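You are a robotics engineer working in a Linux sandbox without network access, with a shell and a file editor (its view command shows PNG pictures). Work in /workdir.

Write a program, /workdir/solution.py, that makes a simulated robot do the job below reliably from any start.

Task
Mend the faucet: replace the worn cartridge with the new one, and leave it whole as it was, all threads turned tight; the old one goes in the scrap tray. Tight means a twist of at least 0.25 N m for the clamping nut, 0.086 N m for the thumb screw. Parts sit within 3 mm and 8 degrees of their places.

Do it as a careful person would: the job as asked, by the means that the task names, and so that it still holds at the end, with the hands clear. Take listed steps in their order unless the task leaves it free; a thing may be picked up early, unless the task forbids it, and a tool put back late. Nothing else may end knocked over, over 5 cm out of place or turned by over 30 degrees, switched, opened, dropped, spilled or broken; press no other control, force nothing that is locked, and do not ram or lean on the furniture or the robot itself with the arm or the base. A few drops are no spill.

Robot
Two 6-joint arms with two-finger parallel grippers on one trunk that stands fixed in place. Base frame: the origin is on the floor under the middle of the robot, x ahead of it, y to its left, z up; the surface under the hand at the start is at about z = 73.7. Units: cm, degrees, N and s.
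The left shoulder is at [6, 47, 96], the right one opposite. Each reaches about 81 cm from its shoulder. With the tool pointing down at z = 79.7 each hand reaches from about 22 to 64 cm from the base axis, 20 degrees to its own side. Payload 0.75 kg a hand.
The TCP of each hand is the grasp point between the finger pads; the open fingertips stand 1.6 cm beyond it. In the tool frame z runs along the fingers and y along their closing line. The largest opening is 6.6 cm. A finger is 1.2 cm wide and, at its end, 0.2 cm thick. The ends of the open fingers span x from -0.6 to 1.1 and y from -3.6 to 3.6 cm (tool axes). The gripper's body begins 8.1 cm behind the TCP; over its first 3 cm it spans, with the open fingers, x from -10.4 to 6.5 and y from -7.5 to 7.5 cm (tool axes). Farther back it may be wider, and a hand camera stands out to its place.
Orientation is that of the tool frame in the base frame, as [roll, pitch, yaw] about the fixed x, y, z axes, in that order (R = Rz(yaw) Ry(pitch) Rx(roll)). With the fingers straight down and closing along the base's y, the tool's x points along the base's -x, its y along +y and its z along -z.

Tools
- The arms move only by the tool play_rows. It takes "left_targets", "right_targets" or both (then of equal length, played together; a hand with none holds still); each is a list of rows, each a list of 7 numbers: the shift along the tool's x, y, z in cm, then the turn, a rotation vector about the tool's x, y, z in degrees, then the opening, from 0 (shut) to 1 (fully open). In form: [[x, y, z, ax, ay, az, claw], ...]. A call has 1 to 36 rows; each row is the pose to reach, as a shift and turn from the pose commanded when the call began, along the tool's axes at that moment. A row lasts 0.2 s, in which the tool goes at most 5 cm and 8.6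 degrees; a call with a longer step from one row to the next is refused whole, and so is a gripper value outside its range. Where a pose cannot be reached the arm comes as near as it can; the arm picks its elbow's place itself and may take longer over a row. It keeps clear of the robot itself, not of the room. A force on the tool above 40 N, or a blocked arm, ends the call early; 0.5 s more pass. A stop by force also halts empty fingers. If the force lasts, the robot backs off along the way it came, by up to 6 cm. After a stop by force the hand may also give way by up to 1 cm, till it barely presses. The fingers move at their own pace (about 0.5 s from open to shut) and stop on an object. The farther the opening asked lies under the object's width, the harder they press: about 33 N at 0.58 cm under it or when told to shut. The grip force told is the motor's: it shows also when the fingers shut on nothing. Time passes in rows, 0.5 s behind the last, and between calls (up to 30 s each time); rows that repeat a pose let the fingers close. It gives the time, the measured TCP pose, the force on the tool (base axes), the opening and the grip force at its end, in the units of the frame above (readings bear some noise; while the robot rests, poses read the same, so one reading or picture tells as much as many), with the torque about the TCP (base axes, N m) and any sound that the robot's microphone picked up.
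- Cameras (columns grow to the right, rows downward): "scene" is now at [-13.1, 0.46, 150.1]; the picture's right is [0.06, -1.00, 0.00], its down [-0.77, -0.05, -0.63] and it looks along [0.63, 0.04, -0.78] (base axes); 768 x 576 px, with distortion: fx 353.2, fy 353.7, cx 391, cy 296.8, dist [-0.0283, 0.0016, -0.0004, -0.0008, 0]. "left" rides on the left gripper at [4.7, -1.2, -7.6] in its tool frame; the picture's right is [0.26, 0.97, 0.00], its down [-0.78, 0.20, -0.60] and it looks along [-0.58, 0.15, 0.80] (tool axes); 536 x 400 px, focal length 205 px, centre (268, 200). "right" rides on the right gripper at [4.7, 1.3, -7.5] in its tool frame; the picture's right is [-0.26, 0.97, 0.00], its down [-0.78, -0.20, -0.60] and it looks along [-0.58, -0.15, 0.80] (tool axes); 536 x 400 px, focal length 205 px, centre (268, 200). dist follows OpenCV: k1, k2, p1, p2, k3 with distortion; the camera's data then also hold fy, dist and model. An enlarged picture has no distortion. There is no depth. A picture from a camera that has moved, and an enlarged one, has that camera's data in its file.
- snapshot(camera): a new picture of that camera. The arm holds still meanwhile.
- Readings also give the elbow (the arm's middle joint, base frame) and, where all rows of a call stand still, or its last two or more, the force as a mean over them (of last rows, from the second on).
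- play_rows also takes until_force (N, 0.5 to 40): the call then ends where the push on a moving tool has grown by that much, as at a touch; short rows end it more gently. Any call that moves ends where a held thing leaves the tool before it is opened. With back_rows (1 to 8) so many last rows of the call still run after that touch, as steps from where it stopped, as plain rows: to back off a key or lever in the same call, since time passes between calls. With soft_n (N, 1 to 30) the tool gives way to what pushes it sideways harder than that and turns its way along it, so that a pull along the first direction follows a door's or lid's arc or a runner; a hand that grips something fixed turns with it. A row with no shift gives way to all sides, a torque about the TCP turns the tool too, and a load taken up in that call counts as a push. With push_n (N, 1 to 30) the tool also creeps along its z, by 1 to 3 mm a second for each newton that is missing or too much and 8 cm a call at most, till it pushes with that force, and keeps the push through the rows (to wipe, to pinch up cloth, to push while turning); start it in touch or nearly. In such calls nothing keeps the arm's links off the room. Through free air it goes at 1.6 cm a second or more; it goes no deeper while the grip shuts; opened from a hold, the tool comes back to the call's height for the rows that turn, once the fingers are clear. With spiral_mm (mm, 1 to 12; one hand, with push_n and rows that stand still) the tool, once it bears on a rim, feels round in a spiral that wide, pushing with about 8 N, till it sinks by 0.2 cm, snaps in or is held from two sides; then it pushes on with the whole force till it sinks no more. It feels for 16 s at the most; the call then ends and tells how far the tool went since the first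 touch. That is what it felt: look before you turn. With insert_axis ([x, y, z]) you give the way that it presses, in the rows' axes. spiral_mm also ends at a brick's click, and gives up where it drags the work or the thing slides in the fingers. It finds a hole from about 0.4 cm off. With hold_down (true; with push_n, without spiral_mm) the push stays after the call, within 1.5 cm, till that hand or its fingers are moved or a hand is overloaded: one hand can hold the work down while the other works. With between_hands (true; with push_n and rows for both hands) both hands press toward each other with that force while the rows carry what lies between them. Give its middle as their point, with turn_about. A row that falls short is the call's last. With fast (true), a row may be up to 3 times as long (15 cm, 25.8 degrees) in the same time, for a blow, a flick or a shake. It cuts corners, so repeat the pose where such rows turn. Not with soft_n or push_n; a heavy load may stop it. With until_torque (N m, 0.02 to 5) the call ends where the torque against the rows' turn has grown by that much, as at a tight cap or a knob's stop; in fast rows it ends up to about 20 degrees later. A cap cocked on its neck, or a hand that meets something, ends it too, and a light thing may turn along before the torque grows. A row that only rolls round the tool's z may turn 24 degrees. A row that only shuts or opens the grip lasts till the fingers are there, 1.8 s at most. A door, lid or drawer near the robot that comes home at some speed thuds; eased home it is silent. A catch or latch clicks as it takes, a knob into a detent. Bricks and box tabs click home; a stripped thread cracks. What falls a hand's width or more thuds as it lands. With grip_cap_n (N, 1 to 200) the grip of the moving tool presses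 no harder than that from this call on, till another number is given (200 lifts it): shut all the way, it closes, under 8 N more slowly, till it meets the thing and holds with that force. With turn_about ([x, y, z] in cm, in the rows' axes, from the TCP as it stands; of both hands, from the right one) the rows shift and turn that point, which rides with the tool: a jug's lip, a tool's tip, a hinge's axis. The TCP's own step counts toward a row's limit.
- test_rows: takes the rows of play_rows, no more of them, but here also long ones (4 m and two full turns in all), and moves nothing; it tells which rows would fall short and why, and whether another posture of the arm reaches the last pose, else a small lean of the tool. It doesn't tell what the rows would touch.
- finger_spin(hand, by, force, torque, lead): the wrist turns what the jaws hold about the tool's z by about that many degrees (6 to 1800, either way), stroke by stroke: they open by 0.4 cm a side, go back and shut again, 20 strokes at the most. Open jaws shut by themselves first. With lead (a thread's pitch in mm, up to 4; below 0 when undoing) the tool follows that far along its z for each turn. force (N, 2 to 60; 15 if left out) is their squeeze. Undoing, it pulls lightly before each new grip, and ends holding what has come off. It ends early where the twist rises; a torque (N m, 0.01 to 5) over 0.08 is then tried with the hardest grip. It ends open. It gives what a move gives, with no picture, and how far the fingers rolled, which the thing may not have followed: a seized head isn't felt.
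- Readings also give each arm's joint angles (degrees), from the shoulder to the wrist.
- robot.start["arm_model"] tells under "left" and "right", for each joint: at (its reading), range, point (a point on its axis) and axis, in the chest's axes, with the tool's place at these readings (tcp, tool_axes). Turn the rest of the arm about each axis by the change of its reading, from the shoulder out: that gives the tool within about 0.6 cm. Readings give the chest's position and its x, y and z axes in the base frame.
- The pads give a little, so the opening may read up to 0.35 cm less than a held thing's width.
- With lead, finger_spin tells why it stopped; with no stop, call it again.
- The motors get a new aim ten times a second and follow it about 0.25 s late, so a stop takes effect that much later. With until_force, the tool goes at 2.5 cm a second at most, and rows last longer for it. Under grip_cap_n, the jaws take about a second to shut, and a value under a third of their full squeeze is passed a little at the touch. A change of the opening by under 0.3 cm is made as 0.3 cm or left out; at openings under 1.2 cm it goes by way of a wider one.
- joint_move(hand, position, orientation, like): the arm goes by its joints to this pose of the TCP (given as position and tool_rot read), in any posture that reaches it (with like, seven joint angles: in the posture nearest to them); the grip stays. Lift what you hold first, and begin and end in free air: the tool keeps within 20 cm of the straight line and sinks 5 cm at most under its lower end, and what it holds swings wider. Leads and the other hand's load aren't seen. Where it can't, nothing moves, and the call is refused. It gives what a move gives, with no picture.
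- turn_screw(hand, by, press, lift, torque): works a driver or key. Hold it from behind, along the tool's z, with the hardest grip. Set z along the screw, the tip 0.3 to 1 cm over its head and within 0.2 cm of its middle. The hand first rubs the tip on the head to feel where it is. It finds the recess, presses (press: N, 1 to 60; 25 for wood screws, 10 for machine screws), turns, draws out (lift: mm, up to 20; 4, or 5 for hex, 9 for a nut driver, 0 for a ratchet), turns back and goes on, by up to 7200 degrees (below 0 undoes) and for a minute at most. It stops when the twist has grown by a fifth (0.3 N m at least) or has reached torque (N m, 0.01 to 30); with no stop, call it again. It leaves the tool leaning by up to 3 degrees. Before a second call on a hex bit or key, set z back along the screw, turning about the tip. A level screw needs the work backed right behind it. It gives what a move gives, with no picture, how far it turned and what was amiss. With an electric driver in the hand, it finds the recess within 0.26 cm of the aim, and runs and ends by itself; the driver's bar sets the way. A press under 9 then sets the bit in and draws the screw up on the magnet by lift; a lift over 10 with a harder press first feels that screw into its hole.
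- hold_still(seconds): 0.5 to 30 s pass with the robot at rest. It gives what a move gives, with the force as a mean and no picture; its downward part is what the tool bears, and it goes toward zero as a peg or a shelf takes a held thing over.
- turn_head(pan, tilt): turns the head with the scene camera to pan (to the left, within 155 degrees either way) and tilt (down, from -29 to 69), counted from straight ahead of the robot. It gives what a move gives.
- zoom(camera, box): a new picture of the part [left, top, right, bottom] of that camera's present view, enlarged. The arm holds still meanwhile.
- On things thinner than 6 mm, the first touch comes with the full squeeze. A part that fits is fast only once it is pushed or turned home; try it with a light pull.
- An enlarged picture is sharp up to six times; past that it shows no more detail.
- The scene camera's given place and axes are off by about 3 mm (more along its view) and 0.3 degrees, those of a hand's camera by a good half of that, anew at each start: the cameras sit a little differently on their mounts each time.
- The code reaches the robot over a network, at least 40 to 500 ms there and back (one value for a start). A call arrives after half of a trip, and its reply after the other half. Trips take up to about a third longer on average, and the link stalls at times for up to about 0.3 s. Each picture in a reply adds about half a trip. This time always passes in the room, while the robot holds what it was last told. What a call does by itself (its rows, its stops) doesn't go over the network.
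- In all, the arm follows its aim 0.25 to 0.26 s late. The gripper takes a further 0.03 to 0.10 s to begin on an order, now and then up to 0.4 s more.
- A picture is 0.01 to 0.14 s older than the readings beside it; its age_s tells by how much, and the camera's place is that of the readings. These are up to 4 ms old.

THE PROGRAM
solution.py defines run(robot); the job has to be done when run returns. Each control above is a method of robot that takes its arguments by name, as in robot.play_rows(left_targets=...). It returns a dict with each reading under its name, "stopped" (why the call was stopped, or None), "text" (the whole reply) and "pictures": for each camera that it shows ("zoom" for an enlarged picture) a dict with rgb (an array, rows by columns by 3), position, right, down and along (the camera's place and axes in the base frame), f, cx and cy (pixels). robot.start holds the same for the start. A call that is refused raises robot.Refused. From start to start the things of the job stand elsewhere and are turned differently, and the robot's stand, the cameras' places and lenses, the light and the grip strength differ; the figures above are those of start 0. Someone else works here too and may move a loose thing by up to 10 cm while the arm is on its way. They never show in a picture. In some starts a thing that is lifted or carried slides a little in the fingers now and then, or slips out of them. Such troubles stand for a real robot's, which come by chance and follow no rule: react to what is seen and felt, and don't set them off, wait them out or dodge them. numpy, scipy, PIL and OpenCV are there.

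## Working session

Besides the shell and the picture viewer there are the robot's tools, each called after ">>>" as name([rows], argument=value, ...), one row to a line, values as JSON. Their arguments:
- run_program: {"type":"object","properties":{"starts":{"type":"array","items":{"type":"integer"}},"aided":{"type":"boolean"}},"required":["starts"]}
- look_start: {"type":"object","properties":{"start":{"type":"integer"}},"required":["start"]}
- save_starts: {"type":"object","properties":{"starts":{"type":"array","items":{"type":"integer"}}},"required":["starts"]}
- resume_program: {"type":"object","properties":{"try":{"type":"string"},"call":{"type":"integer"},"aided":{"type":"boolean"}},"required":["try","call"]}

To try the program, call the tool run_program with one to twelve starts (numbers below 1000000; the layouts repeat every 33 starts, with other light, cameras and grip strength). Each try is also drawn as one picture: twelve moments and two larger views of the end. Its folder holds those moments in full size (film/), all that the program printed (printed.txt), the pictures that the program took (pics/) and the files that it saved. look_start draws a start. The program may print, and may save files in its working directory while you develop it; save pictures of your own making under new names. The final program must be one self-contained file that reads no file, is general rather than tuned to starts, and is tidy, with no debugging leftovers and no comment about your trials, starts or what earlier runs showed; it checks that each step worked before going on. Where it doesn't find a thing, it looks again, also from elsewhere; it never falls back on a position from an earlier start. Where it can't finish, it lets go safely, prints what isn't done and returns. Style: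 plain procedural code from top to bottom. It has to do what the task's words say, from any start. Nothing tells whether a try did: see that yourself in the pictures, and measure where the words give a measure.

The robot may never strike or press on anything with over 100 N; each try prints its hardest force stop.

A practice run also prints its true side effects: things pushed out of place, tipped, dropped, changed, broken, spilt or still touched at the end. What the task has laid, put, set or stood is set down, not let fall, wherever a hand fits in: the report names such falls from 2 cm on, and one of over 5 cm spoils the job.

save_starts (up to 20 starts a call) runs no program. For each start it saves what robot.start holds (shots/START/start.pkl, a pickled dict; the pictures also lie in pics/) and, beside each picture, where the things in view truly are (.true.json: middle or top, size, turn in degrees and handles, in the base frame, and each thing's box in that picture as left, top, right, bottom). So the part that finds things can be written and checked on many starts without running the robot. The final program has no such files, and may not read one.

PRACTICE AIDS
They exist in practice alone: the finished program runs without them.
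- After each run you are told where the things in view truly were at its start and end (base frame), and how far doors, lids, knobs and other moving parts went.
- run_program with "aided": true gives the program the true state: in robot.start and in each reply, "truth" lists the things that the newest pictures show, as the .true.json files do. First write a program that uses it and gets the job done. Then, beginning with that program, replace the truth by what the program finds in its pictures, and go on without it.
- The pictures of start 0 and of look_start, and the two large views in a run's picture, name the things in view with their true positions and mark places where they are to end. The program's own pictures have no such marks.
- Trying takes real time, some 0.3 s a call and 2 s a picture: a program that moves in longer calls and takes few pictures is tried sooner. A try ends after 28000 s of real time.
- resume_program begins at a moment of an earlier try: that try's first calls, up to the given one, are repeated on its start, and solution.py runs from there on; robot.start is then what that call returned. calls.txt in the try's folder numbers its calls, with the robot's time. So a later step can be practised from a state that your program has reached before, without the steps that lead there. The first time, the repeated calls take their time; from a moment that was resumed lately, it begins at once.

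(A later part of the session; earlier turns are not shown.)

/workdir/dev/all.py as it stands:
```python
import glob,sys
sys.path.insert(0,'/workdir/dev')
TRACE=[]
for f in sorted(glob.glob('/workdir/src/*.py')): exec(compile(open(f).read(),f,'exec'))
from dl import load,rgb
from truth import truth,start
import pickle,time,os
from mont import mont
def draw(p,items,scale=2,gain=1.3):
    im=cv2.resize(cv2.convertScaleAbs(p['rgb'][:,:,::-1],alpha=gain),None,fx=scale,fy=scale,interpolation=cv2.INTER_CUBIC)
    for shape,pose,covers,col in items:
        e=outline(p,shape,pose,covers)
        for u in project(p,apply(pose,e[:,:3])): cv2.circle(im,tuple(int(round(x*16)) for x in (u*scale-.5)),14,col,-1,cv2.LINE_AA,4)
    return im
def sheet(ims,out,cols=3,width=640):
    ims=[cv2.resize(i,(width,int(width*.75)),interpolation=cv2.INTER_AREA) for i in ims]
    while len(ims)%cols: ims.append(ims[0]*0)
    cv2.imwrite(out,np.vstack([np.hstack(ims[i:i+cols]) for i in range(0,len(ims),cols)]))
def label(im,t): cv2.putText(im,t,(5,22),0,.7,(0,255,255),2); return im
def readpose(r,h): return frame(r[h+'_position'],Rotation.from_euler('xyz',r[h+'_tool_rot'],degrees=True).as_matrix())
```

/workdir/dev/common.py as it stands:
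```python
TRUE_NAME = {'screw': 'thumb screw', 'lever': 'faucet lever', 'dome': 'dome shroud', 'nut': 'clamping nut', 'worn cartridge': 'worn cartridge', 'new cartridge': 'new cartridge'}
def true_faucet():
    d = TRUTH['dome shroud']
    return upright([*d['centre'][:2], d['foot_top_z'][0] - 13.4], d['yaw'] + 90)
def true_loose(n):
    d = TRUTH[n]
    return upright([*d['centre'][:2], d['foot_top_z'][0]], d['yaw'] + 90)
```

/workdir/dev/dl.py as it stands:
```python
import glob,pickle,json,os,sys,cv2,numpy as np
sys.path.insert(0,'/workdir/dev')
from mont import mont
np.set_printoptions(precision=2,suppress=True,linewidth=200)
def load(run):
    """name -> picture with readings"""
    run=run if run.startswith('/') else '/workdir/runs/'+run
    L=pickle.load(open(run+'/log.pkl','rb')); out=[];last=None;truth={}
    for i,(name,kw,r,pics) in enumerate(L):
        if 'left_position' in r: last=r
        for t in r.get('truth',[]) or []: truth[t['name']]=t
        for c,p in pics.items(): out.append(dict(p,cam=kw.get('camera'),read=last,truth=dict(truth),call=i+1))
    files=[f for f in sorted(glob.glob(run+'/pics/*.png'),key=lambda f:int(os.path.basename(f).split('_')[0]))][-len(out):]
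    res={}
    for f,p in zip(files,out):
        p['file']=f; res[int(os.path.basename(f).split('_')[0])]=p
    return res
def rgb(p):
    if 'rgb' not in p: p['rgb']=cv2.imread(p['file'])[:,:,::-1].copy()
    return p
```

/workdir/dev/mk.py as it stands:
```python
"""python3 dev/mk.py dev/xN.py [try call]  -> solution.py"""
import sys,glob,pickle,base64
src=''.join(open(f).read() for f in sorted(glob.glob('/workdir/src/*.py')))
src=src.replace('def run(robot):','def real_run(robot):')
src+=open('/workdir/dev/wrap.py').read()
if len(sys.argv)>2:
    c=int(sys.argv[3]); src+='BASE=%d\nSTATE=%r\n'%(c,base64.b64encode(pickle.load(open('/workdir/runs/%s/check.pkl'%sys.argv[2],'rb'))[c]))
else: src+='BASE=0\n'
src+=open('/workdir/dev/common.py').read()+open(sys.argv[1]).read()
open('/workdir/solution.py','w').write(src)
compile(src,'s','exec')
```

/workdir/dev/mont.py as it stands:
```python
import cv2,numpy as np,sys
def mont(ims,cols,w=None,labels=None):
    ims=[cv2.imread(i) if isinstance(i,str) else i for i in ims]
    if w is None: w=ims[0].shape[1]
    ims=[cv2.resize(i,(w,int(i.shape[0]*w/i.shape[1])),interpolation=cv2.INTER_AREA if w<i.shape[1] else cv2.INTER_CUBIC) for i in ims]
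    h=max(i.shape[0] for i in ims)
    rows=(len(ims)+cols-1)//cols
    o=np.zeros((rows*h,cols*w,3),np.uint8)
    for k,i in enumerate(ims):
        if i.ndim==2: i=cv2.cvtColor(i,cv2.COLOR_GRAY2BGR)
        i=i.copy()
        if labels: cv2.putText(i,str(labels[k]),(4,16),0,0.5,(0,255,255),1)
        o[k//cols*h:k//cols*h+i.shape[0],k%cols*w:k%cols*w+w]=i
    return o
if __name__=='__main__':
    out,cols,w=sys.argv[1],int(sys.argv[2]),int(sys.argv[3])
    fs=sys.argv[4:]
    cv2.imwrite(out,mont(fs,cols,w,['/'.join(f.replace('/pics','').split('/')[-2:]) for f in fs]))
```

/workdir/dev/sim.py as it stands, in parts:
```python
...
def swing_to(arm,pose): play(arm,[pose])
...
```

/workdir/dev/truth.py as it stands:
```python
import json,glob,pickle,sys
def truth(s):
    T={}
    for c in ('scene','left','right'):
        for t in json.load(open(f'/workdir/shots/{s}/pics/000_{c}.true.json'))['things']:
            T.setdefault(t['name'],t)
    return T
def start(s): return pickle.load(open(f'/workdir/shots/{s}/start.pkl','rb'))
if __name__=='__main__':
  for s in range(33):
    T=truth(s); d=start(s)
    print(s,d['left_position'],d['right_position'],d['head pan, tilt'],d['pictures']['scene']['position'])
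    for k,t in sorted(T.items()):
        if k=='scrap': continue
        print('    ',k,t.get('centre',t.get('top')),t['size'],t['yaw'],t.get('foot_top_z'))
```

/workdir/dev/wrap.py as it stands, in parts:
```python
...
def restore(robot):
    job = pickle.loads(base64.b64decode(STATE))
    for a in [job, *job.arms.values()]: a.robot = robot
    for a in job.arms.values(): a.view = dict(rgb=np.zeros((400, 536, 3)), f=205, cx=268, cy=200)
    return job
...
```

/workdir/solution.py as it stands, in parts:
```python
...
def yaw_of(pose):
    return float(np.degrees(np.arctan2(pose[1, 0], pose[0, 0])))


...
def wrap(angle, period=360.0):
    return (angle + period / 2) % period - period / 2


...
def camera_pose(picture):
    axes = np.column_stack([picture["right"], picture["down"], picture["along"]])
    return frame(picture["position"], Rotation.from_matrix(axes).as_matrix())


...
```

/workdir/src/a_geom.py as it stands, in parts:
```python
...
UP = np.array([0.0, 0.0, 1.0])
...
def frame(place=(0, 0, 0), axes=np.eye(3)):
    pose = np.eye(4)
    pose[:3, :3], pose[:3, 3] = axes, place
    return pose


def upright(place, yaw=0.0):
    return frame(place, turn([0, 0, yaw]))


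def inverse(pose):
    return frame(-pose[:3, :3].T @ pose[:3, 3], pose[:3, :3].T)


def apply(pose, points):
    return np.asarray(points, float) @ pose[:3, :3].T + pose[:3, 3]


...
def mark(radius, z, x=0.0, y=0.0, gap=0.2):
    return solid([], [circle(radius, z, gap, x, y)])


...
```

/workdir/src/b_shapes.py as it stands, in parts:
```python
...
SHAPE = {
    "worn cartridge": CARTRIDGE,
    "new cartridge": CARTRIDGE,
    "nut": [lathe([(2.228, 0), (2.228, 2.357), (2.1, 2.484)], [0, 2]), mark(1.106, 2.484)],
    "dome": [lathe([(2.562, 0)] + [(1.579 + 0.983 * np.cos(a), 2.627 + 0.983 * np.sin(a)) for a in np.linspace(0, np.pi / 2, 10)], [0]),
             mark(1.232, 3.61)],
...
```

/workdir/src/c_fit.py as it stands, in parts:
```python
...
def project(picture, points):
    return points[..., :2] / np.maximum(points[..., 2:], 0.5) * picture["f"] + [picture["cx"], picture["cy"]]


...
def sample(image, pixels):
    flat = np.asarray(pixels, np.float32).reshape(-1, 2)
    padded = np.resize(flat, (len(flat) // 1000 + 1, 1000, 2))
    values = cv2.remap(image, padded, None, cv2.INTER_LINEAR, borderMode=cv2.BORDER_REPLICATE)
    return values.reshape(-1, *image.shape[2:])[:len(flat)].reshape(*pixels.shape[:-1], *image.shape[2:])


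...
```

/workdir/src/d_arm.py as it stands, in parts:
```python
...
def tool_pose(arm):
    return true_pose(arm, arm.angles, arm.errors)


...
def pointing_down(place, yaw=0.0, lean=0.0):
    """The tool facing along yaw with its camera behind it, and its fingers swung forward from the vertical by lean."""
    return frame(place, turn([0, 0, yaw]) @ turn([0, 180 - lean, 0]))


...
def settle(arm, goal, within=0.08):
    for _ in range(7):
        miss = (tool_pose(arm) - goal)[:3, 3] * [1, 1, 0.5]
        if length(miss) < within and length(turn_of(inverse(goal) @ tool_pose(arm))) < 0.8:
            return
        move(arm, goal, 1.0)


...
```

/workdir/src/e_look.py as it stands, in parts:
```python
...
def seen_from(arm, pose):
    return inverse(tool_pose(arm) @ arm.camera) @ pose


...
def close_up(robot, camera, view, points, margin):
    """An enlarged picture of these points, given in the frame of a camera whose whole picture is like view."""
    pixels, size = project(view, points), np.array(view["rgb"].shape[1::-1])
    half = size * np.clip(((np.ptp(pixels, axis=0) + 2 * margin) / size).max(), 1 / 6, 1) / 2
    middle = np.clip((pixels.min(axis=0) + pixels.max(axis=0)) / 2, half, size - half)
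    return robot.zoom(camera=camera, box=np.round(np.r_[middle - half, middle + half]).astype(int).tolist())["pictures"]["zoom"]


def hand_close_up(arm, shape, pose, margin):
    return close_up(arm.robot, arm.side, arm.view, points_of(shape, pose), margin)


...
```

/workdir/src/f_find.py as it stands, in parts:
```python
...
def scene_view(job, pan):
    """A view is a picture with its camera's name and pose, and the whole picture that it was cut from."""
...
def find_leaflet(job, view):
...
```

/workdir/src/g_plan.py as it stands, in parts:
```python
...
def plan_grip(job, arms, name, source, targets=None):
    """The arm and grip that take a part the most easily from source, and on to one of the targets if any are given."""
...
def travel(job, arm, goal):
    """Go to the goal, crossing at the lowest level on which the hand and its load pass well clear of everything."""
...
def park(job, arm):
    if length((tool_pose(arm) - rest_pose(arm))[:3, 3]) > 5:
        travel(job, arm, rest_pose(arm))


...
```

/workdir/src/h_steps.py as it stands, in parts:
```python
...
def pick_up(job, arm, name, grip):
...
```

View /workdir/tmp/a.png

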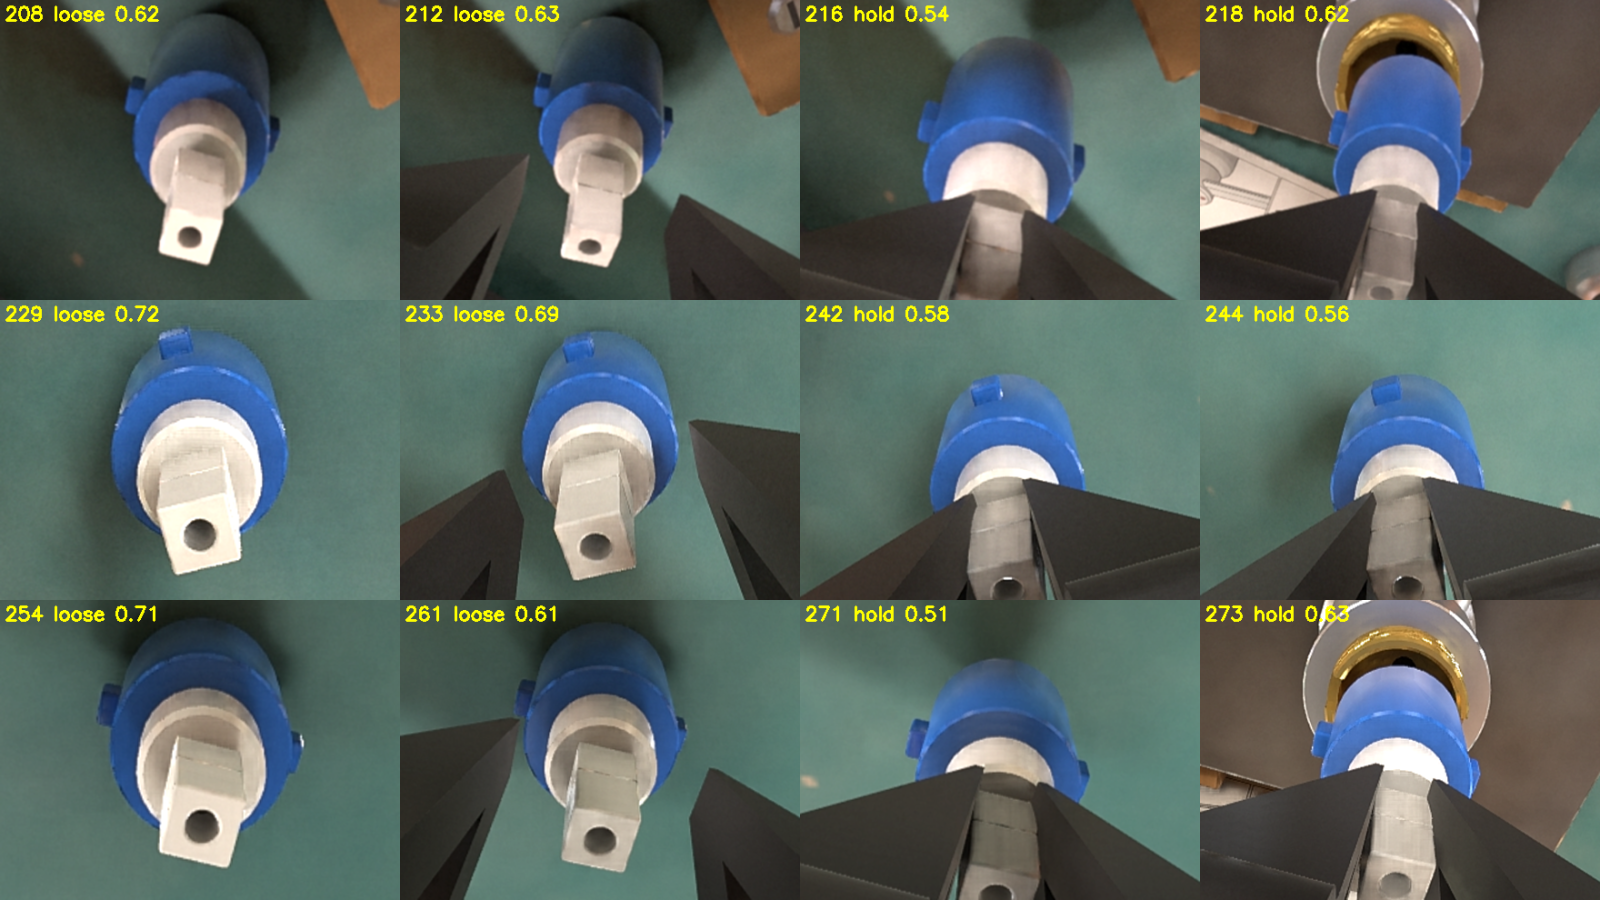

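```bash
cd /workdir && cat > tmp/t.py <<'E'
exec(open('/workdir/dev/all.py').read())
ims=[]
for run,a,b in (('025_start0',205,237),('025_start5',177,290)):
    P={p['call']:p for p in load(run).values()}
    for c,tag,U,pose in pickle.load(open(f'/workdir/runs/{run}/fits.pkl','rb')):
        if a<c<=b and 'seat' not in tag and c in (208,212,229,254,261,271,188,189,190,187):
            p=rgb(P[max(k for k in P if k<=c)])
            x,y=np.meshgrid(np.arange(-1,1,.01),np.arange(-2.2,2.2,.01),indexing='ij')
            im=sample(p['rgb'],project(p,apply(pose,np.dstack([x,y,x*0+1.98])))-.5)[...,::-1]
            im=cv2.convertScaleAbs(im,alpha=1.6)
            for w,yy in ((.42,-1.95),(.27,1.95)):
                for s in (-1,1): cv2.line(im,(int(220+yy*100-8),int(100+s*w*100)),(int(220+yy*100+8),int(100+s*w*100)),(0,0,255),1)
            ims.append(label(im,'%d'%c))
while len(ims)%3: ims.append(ims[0]*0)
cv2.imwrite('tmp/a.png',np.vstack([np.hstack(ims[i:i+3]) for i in range(0,len(ims),3)]))
E
python3 tmp/t.py
```

```text
(no output)
```

View /workdir/tmp/a.png

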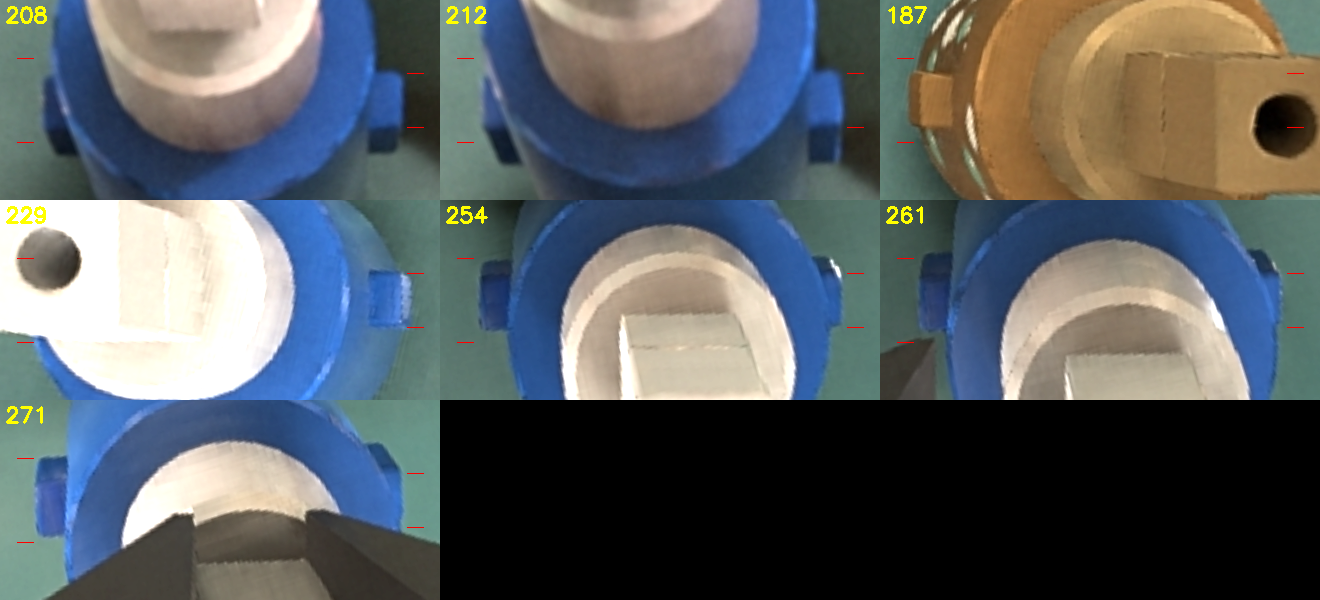

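```bash
cd /workdir && ls pics | head; for r in 003 007 008 009 010 011 013 014 015 016 017; do echo -n "$r: "; ls runs/${r}_start0/pics/*.png | wc -l; done; grep -n -i "lug\|notch" dev/*.py | head; cat dev/mont.py
```

```text
003: 13
007: 16
008: 9
009: 8
010: 18
011: 20
013: 12
014: 12
015: 12
016: 12
017: 12
import cv2,numpy as np,sys
def mont(ims,cols,w=None,labels=None):
    ims=[cv2.imread(i) if isinstance(i,str) else i for i in ims]
    if w is None: w=ims[0].shape[1]
    ims=[cv2.resize(i,(w,int(i.shape[0]*w/i.shape[1])),interpolation=cv2.INTER_AREA if w<i.shape[1] else cv2.INTER_CUBIC) for i in ims]
    h=max(i.shape[0] for i in ims)
    rows=(len(ims)+cols-1)//cols
    o=np.zeros((rows*h,cols*w,3),np.uint8)
    for k,i in enumerate(ims):
        if i.ndim==2: i=cv2.cvtColor(i,cv2.COLOR_GRAY2BGR)
        i=i.copy()
        if labels: cv2.putText(i,str(labels[k]),(4,16),0,0.5,(0,255,255),1)
        o[k//cols*h:k//cols*h+i.shape[0],k%cols*w:k%cols*w+w]=i
    return o
if __name__=='__main__':
    out,cols,w=sys.argv[1],int(sys.argv[2]),int(sys.argv[3])
    fs=sys.argv[4:]
    cv2.imwrite(out,mont(fs,cols,w,['/'.join(f.replace('/pics','').split('/')[-2:]) for f in fs]))
```

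```bash
cd /workdir && cat > dev/x10.py <<'E'
def main(robot):
    job = restore(robot); L = job.worker
    # straight down on the socket, then on the new cartridge, then the leaflet
    for place, pts in ((apply(job.faucet, UP * 14.5), 2.4), (apply(job.loose['new cartridge'], UP * 2), 2.4)):
        for yaw in (-45, -100):
            pose = pointing_down([0, 0, 0], yaw)
            pose = frame(place + UP * 22 - (pose @ L.camera)[:3, 3]) @ pose
            travel(job, L, pose); settle(L, pose, .2)
            hand_close_up(L, [mark(pts, 0)], seen_from(L, frame(place)), 4)
    park(job, L)
    view = scene_view(job, -5)
    for ys, zs in (((0, 21), (10, 26)), ((-21, 0), (10, 26)), ((0, 21), (0, 13)), ((-21, 0), (0, 13))):
        close_up(robot, 'scene', view.whole, apply(inverse(view.camera) @ job.leaflet, [[z * .51, y, z] for y in ys for z in zs]), 0)
E
python3 dev/mk.py dev/x10.py 025_start0 205
```

```text
(no output)
```

>>> resume_program(try="025_start0", call=205, aided=true)

```text
start 0: the program ran to its end; ended at 358 s after 17 calls; force stops 0; side effects: none; picture: runs/029_start0/film.png
truly, at the start (base frame, cm): new cartridge middle [24.6, 6.8, 77.0], turned -55.0 degrees; faucet lever middle [35.5, 14.4, 92.4], turned -96.0 degrees; dome shroud middle [38.8, 14.0, 88.8], turned -96.0 degrees; thumb screw middle [38.8, 14.0, 93.4], turned -96.0 degrees; scrap top [33.6, -10.4, 74.1], turned 138.0 degrees; scrap tray middle [33.6, -10.4, 75.1], turned 138.0 degrees; leaflet middle [58.4, -4.1, 86.9], turned -107.0 degrees; drilled block middle [26.0, 35.5, 74.8], turned -96.0 degrees
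truly, at the end (base frame, cm): new cartridge middle [24.6, 6.8, 77.0], turned -55.0 degrees; faucet lever middle [39.5, 33.1, 75.2], turned -47.0 degrees; clamping nut middle [39.1, 45.7, 74.9], turned 8.0 degrees; dome shroud middle [55.4, 33.6, 75.4], turned -115.0 degrees; thumb screw middle [42.0, 35.4, 76.2], turned 128.0 degrees; worn cartridge middle [33.5, -9.9, 77.4], turned -149.0 degrees; scrap top [33.6, -10.4, 74.1], turned 138.0 degrees; drilled block middle [26.0, 35.5, 74.8], turned -96.0 degrees; dehumidifier switch middle [39.9, -47.4, 72.9], turned to -0.0 degrees (shut 0.0, open 50.0); humidity dial middle [38.0, -70.4, 72.7], turned to 0.0 degrees (shut 0.0, open 180.0)
truly, parts that move: dehumidifier switch turns from 0 (shut) to 50 (open) degrees: -0 at the start, -0 to -0 on the way, -0 at the end; humidity dial turns from 0 (shut) to 180 (open) degrees: 0 at the start, 0 to 0 on the way, 0 at the end
calls 17 pictures 10 real 14 s
```

```bash
cd /workdir && Z=($(ls runs/029_start0/pics/*zoom.png | tail -9)); python3 dev/mont.py tmp/a.png 4 480 ${Z[0]} ${Z[1]} ${Z[2]} ${Z[3]} ${Z[5]} ${Z[6]} ${Z[7]} ${Z[8]}
```

```text
(no output)
```

View /workdir/tmp/a.png

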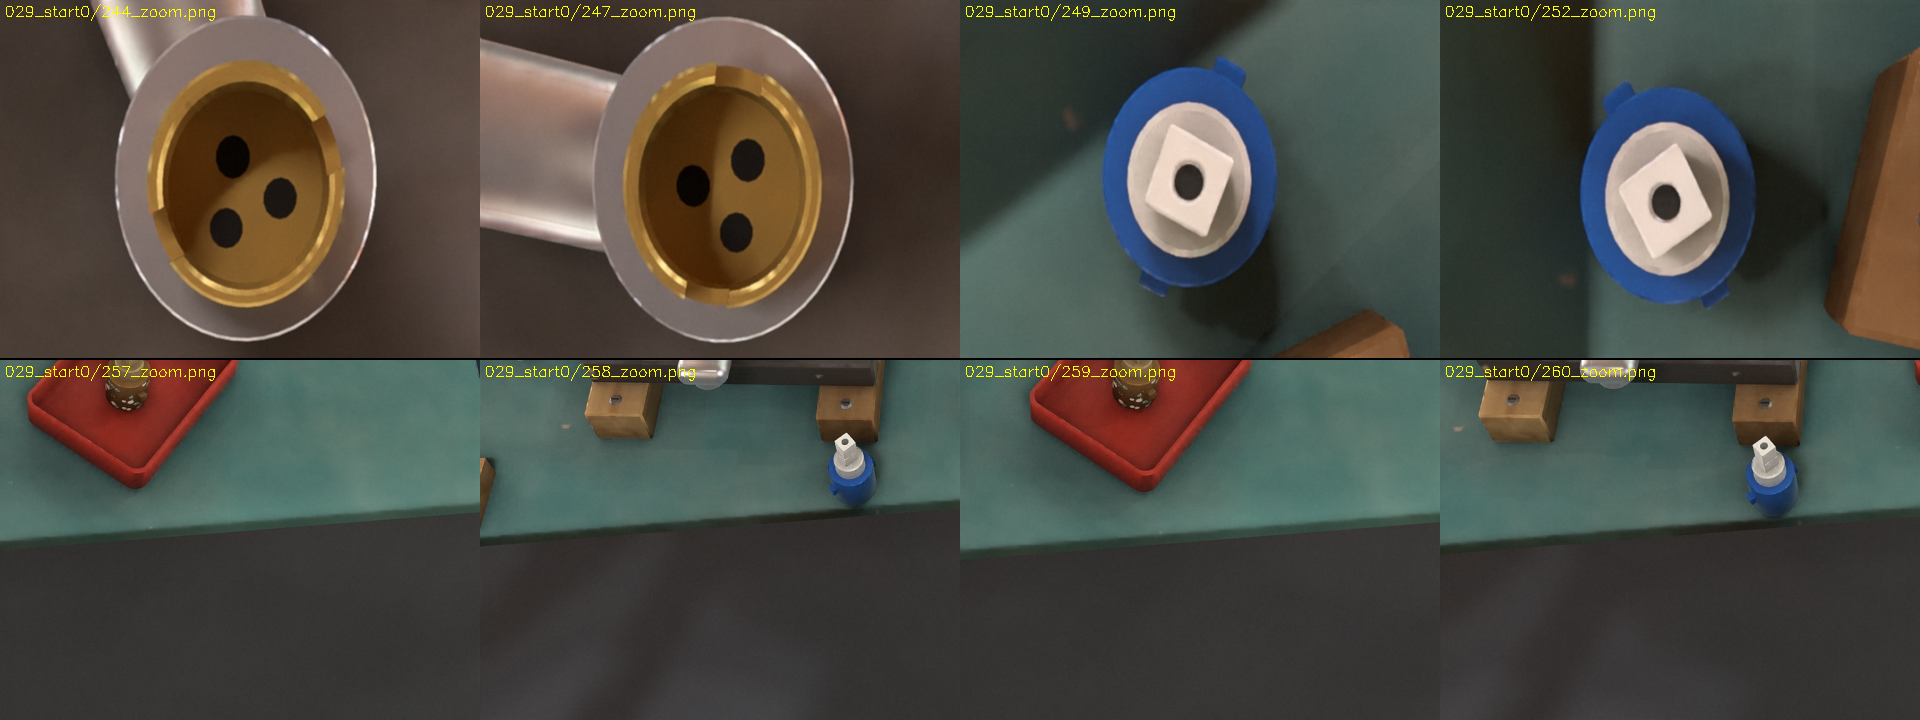

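```bash
cd /workdir && cat > dev/x10.py <<'E'
def main(robot):
    job = restore(robot); L = job.worker; job.leaflet = None
    job.faucet = job.faucet @ upright(0, 180)
    view = scene_view(job, 0); park(job, L); view = scene_view(job, 0); job.leaflet = find_leaflet(job, view)
    for ys, zs in (((0, 10), (12, 23)), ((-10, 0), (12, 23)), ((0, 21), (0, 12))):
        close_up(robot, 'scene', view.whole, apply(inverse(view.camera) @ job.leaflet, [[z * .51, y, z] for y in ys for z in zs]), 0)
    n = 'new cartridge'
    pick_up(job, L, n, plan_grip(job, [L], n, job.loose[n])[1])
    travel(job, L, pointing_down([30, 5, 112], -60))
    swing_to(L, pointing_down([30, 2, 112], -80, 95))
    swing_to(job.helper, pointing_down([30, -14, 112], 80, 75))
    hand_close_up(job.helper, SHAPE[n], seen_from(job.helper, tool_pose(L) @ L.hold), 30)
E
python3 dev/mk.py dev/x10.py 025_start0 205
```

```text
(no output)
```

>>> resume_program(try="025_start0", call=205, aided=true)

```text
start 0: the program ran to its end; ended at 376 s after 27 calls; force stops 0; side effects: tp new is still touched; picture: runs/030_start0/film.png
truly, at the start (base frame, cm): new cartridge middle [24.6, 6.8, 77.0], turned -55.0 degrees; faucet lever middle [35.5, 14.4, 92.4], turned -96.0 degrees; dome shroud middle [38.8, 14.0, 88.8], turned -96.0 degrees; thumb screw middle [38.8, 14.0, 93.4], turned -96.0 degrees; scrap top [33.6, -10.4, 74.1], turned 138.0 degrees; scrap tray middle [33.6, -10.4, 75.1], turned 138.0 degrees; leaflet middle [58.4, -4.1, 86.9], turned -107.0 degrees; drilled block middle [26.0, 35.5, 74.8], turned -96.0 degrees
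truly, at the end (base frame, cm): new cartridge middle [30.2, -0.8, 111.5], turned 94.0 degrees; faucet lever middle [39.5, 33.1, 75.2], turned -47.0 degrees; clamping nut middle [39.1, 45.7, 74.9], turned 8.0 degrees; dome shroud middle [55.4, 33.6, 75.4], turned -115.0 degrees; thumb screw middle [42.0, 35.4, 76.2], turned 128.0 degrees; worn cartridge middle [33.5, -9.9, 77.4], turned -149.0 degrees; scrap top [33.6, -10.4, 74.1], turned 138.0 degrees; scrap tray middle [33.6, -10.4, 75.1], turned 138.0 degrees; leaflet middle [58.4, -4.1, 86.9], turned -107.0 degrees
truly, parts that move: dehumidifier switch turns from 0 (shut) to 50 (open) degrees: -0 at the start, -0 to -0 on the way, -0 at the end; humidity dial turns from 0 (shut) to 180 (open) degrees: 0 at the start, 0 to 0 on the way, 0 at the end
calls 27 pictures 11 real 37 s
```

```bash
cd /workdir && Z=($(ls runs/030_start0/pics/*zoom.png | tail -7)); python3 dev/mont.py tmp/a.png 2 768 ${Z[0]} ${Z[1]} ${Z[2]} ${Z[6]}
```

```text
(no output)
```

View /workdir/tmp/a.png

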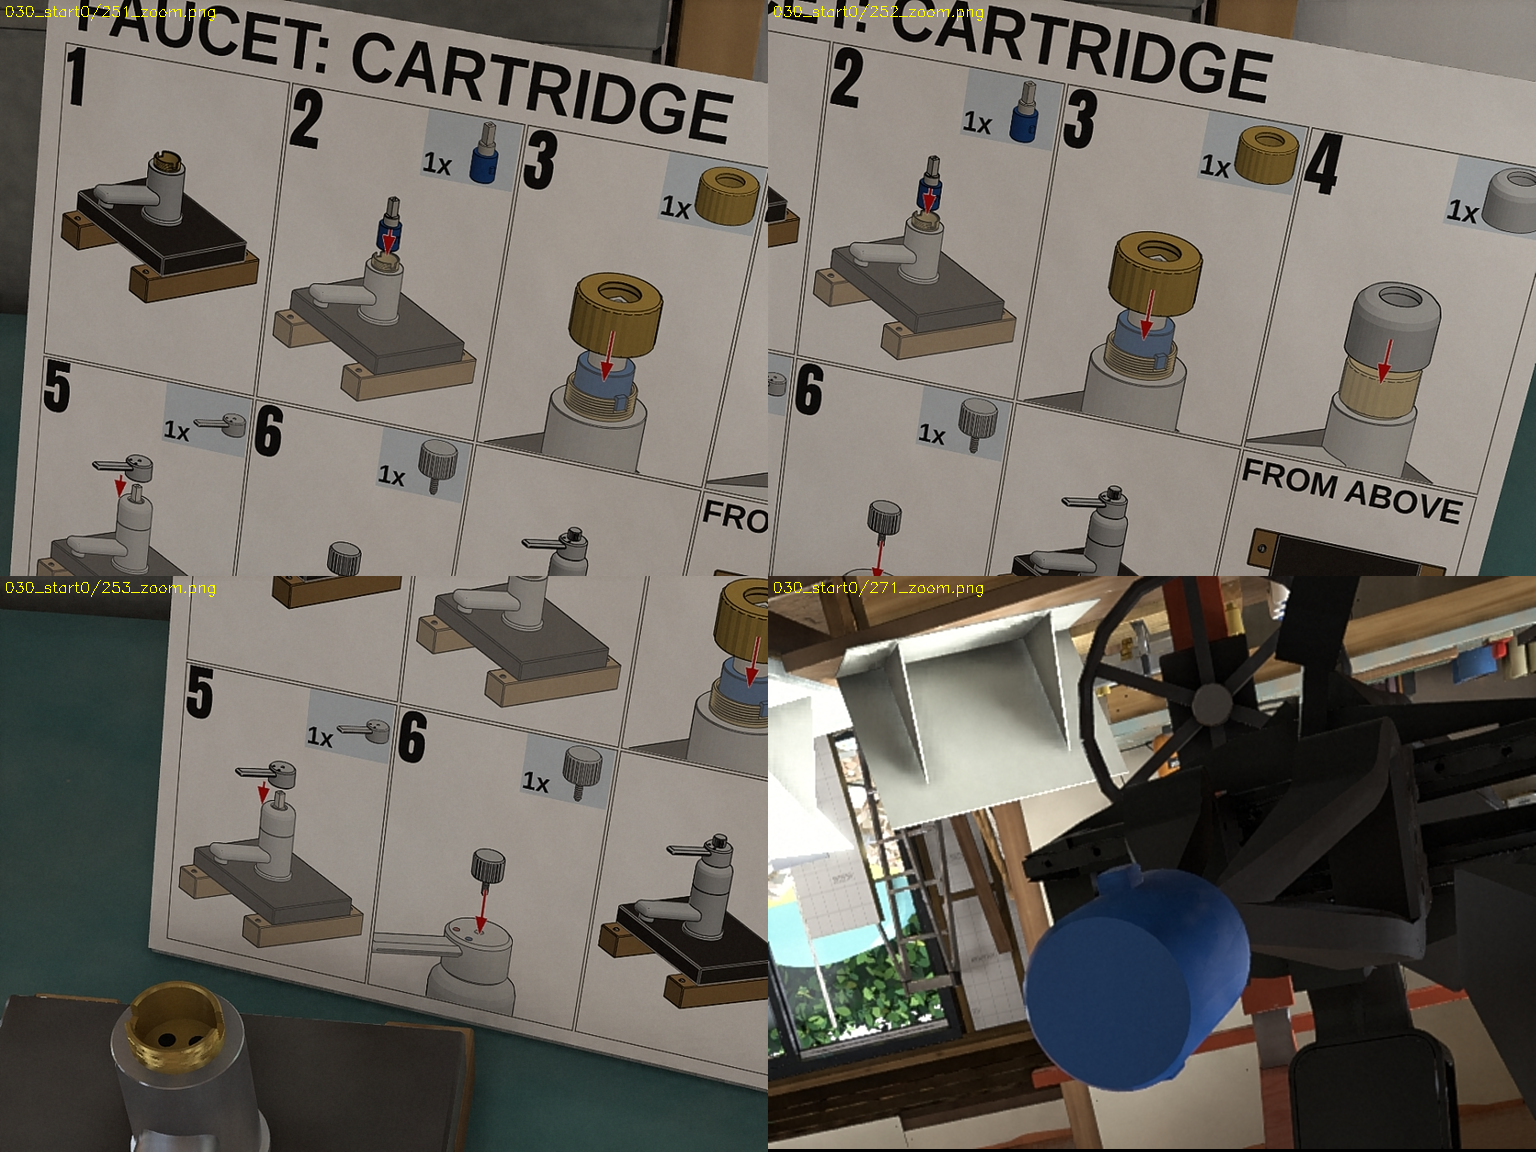

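```bash
cd /workdir && for r in runs/01[89]* runs/02[0-3]*; do echo -n "$r:$(ls $r/pics/*zoom.png 2>/dev/null | wc -l) "; done; echo; grep -n "0.42\|1.83" dev/models.py dev/ba.py dev/a*.py dev/e[1-6].py runs/0{18,19,20,21,22}_start1*/solution.py | cut -c1-220; cat > tmp/t.py <<'E'
exec(open('/workdir/dev/all.py').read())
ims=[]
for run in ('023_start13','024_start3','024_start4','024_start16','024_start28','024_start58'):
    P={p['call']:p for p in load(run).values()}
    Fs=pickle.load(open(f'/workdir/runs/{run}/fits.pkl','rb'))
    for c,tag,U,pose in (Fs[:1] if '023' in run else Fs[-1:]):
            p=rgb(P[max(k for k in P if k<=c)])
            x,y=np.meshgrid(np.arange(-1,1,.01),np.arange(-2.2,2.2,.01),indexing='ij')
            im=sample(p['rgb'],project(p,apply(pose,np.dstack([x,y,x*0+1.98])))-.5)[...,::-1]
            im=cv2.convertScaleAbs(im,alpha=1.1 if '023' in run else 2)
            for w,yy in ((.42,-1.95),(.27,1.95)):
                for s in (-1,1): cv2.line(im,(int(220+yy*100-8),int(100+s*w*100)),(int(220+yy*100+8),int(100+s*w*100)),(0,0,255),1)
            t=p['truth'].get('new cartridge')
            ims.append(label(im,run+' %.0f'%(wrap(yaw_of(camera_pose(p)@pose)-t['yaw']-90) if t else 999)))
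while len(ims)%3: ims.append(ims[0]*0)
cv2.imwrite('tmp/a.png',np.vstack([np.hstack(ims[i:i+3]) for i in range(0,len(ims),3)]))
E
python3 tmp/t.py
```

```text
runs/018_start0:0 runs/018_start1:0 runs/018_start13:0 runs/018_start7:0 runs/019_start1:0 runs/019_start13:0 runs/020_start1:0 runs/021_start1:0 runs/021_start13:0 runs/021_start7:0 runs/022_start0:0 runs/022_start13:0 runs/022_start7:0 runs/023_start13:8 
runs/018_start1/solution.py:109:         lathe([(1.836, 13.395), (1.836, 14.56)]), mark(1.545, 14.56)]
runs/018_start1/solution.py:113:             box((-0.42, 0.42), (-1.83, -1.3), (1.245, 1.98), 0.12), box((-0.27, 0.27), (1.3, 1.83), (1.245, 1.98), 0.12)]
runs/018_start13/solution.py:109:         lathe([(1.836, 13.395), (1.836, 14.56)]), mark(1.545, 14.56)]
runs/018_start13/solution.py:113:             box((-0.42, 0.42), (-1.83, -1.3), (1.245, 1.98), 0.12), box((-0.27, 0.27), (1.3, 1.83), (1.245, 1.98), 0.12)]
runs/019_start1/solution.py:109:         lathe([(1.836, 13.395), (1.836, 14.56)]), mark(1.545, 14.56)]
runs/019_start1/solution.py:113:             box((-0.42, 0.42), (-1.83, -1.3), (1.245, 1.98), 0.12), box((-0.27, 0.27), (1.3, 1.83), (1.245, 1.98), 0.12)]
runs/019_start13/solution.py:109:         lathe([(1.836, 13.395), (1.836, 14.56)]), mark(1.545, 14.56)]
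runs/019_start13/solution.py:113:             box((-0.42, 0.42), (-1.83, -1.3), (1.245, 1.98), 0.12), box((-0.27, 0.27), (1.3, 1.83), (1.245, 1.98), 0.12)]
runs/020_start1/solution.py:109:         lathe([(1.836, 13.395), (1.836, 14.56)]), mark(1.545, 14.56)]
runs/020_start1/solution.py:113:             box((-0.42, 0.42), (-1.83, -1.3), (1.245, 1.98), 0.12), box((-0.27, 0.27), (1.3, 1.83), (1.245, 1.98), 0.12)]
runs/021_start1/solution.py:109:         lathe([(1.836, 13.395), (1.836, 14.56)]), mark(1.545, 14.56)]
runs/021_start1/solution.py:113:             box((-0.42, 0.42), (-1.83, -1.3), (1.245, 1.98), 0.12), box((-0.27, 0.27), (1.3, 1.83), (1.245, 1.98), 0.12)]
runs/021_start13/solution.py:109:         lathe([(1.836, 13.395), (1.836, 14.56)]), mark(1.545, 14.56)]
runs/021_start13/solution.py:113:             box((-0.42, 0.42), (-1.83, -1.3), (1.245, 1.98), 0.12), box((-0.27, 0.27), (1.3, 1.83), (1.245, 1.98), 0.12)]
runs/022_start13/solution.py:114:         lathe([(1.836, 13.395), (1.836, 14.56)]), mark(1.545, 14.56)]
runs/022_start13/solution.py:118:             box((-0.42, 0.42), (-1.83, -1.3), (1.245, 1.98), 0.12), box((-0.27, 0.27), (1.3, 1.83), (1.245, 1.98), 0.12)]
```

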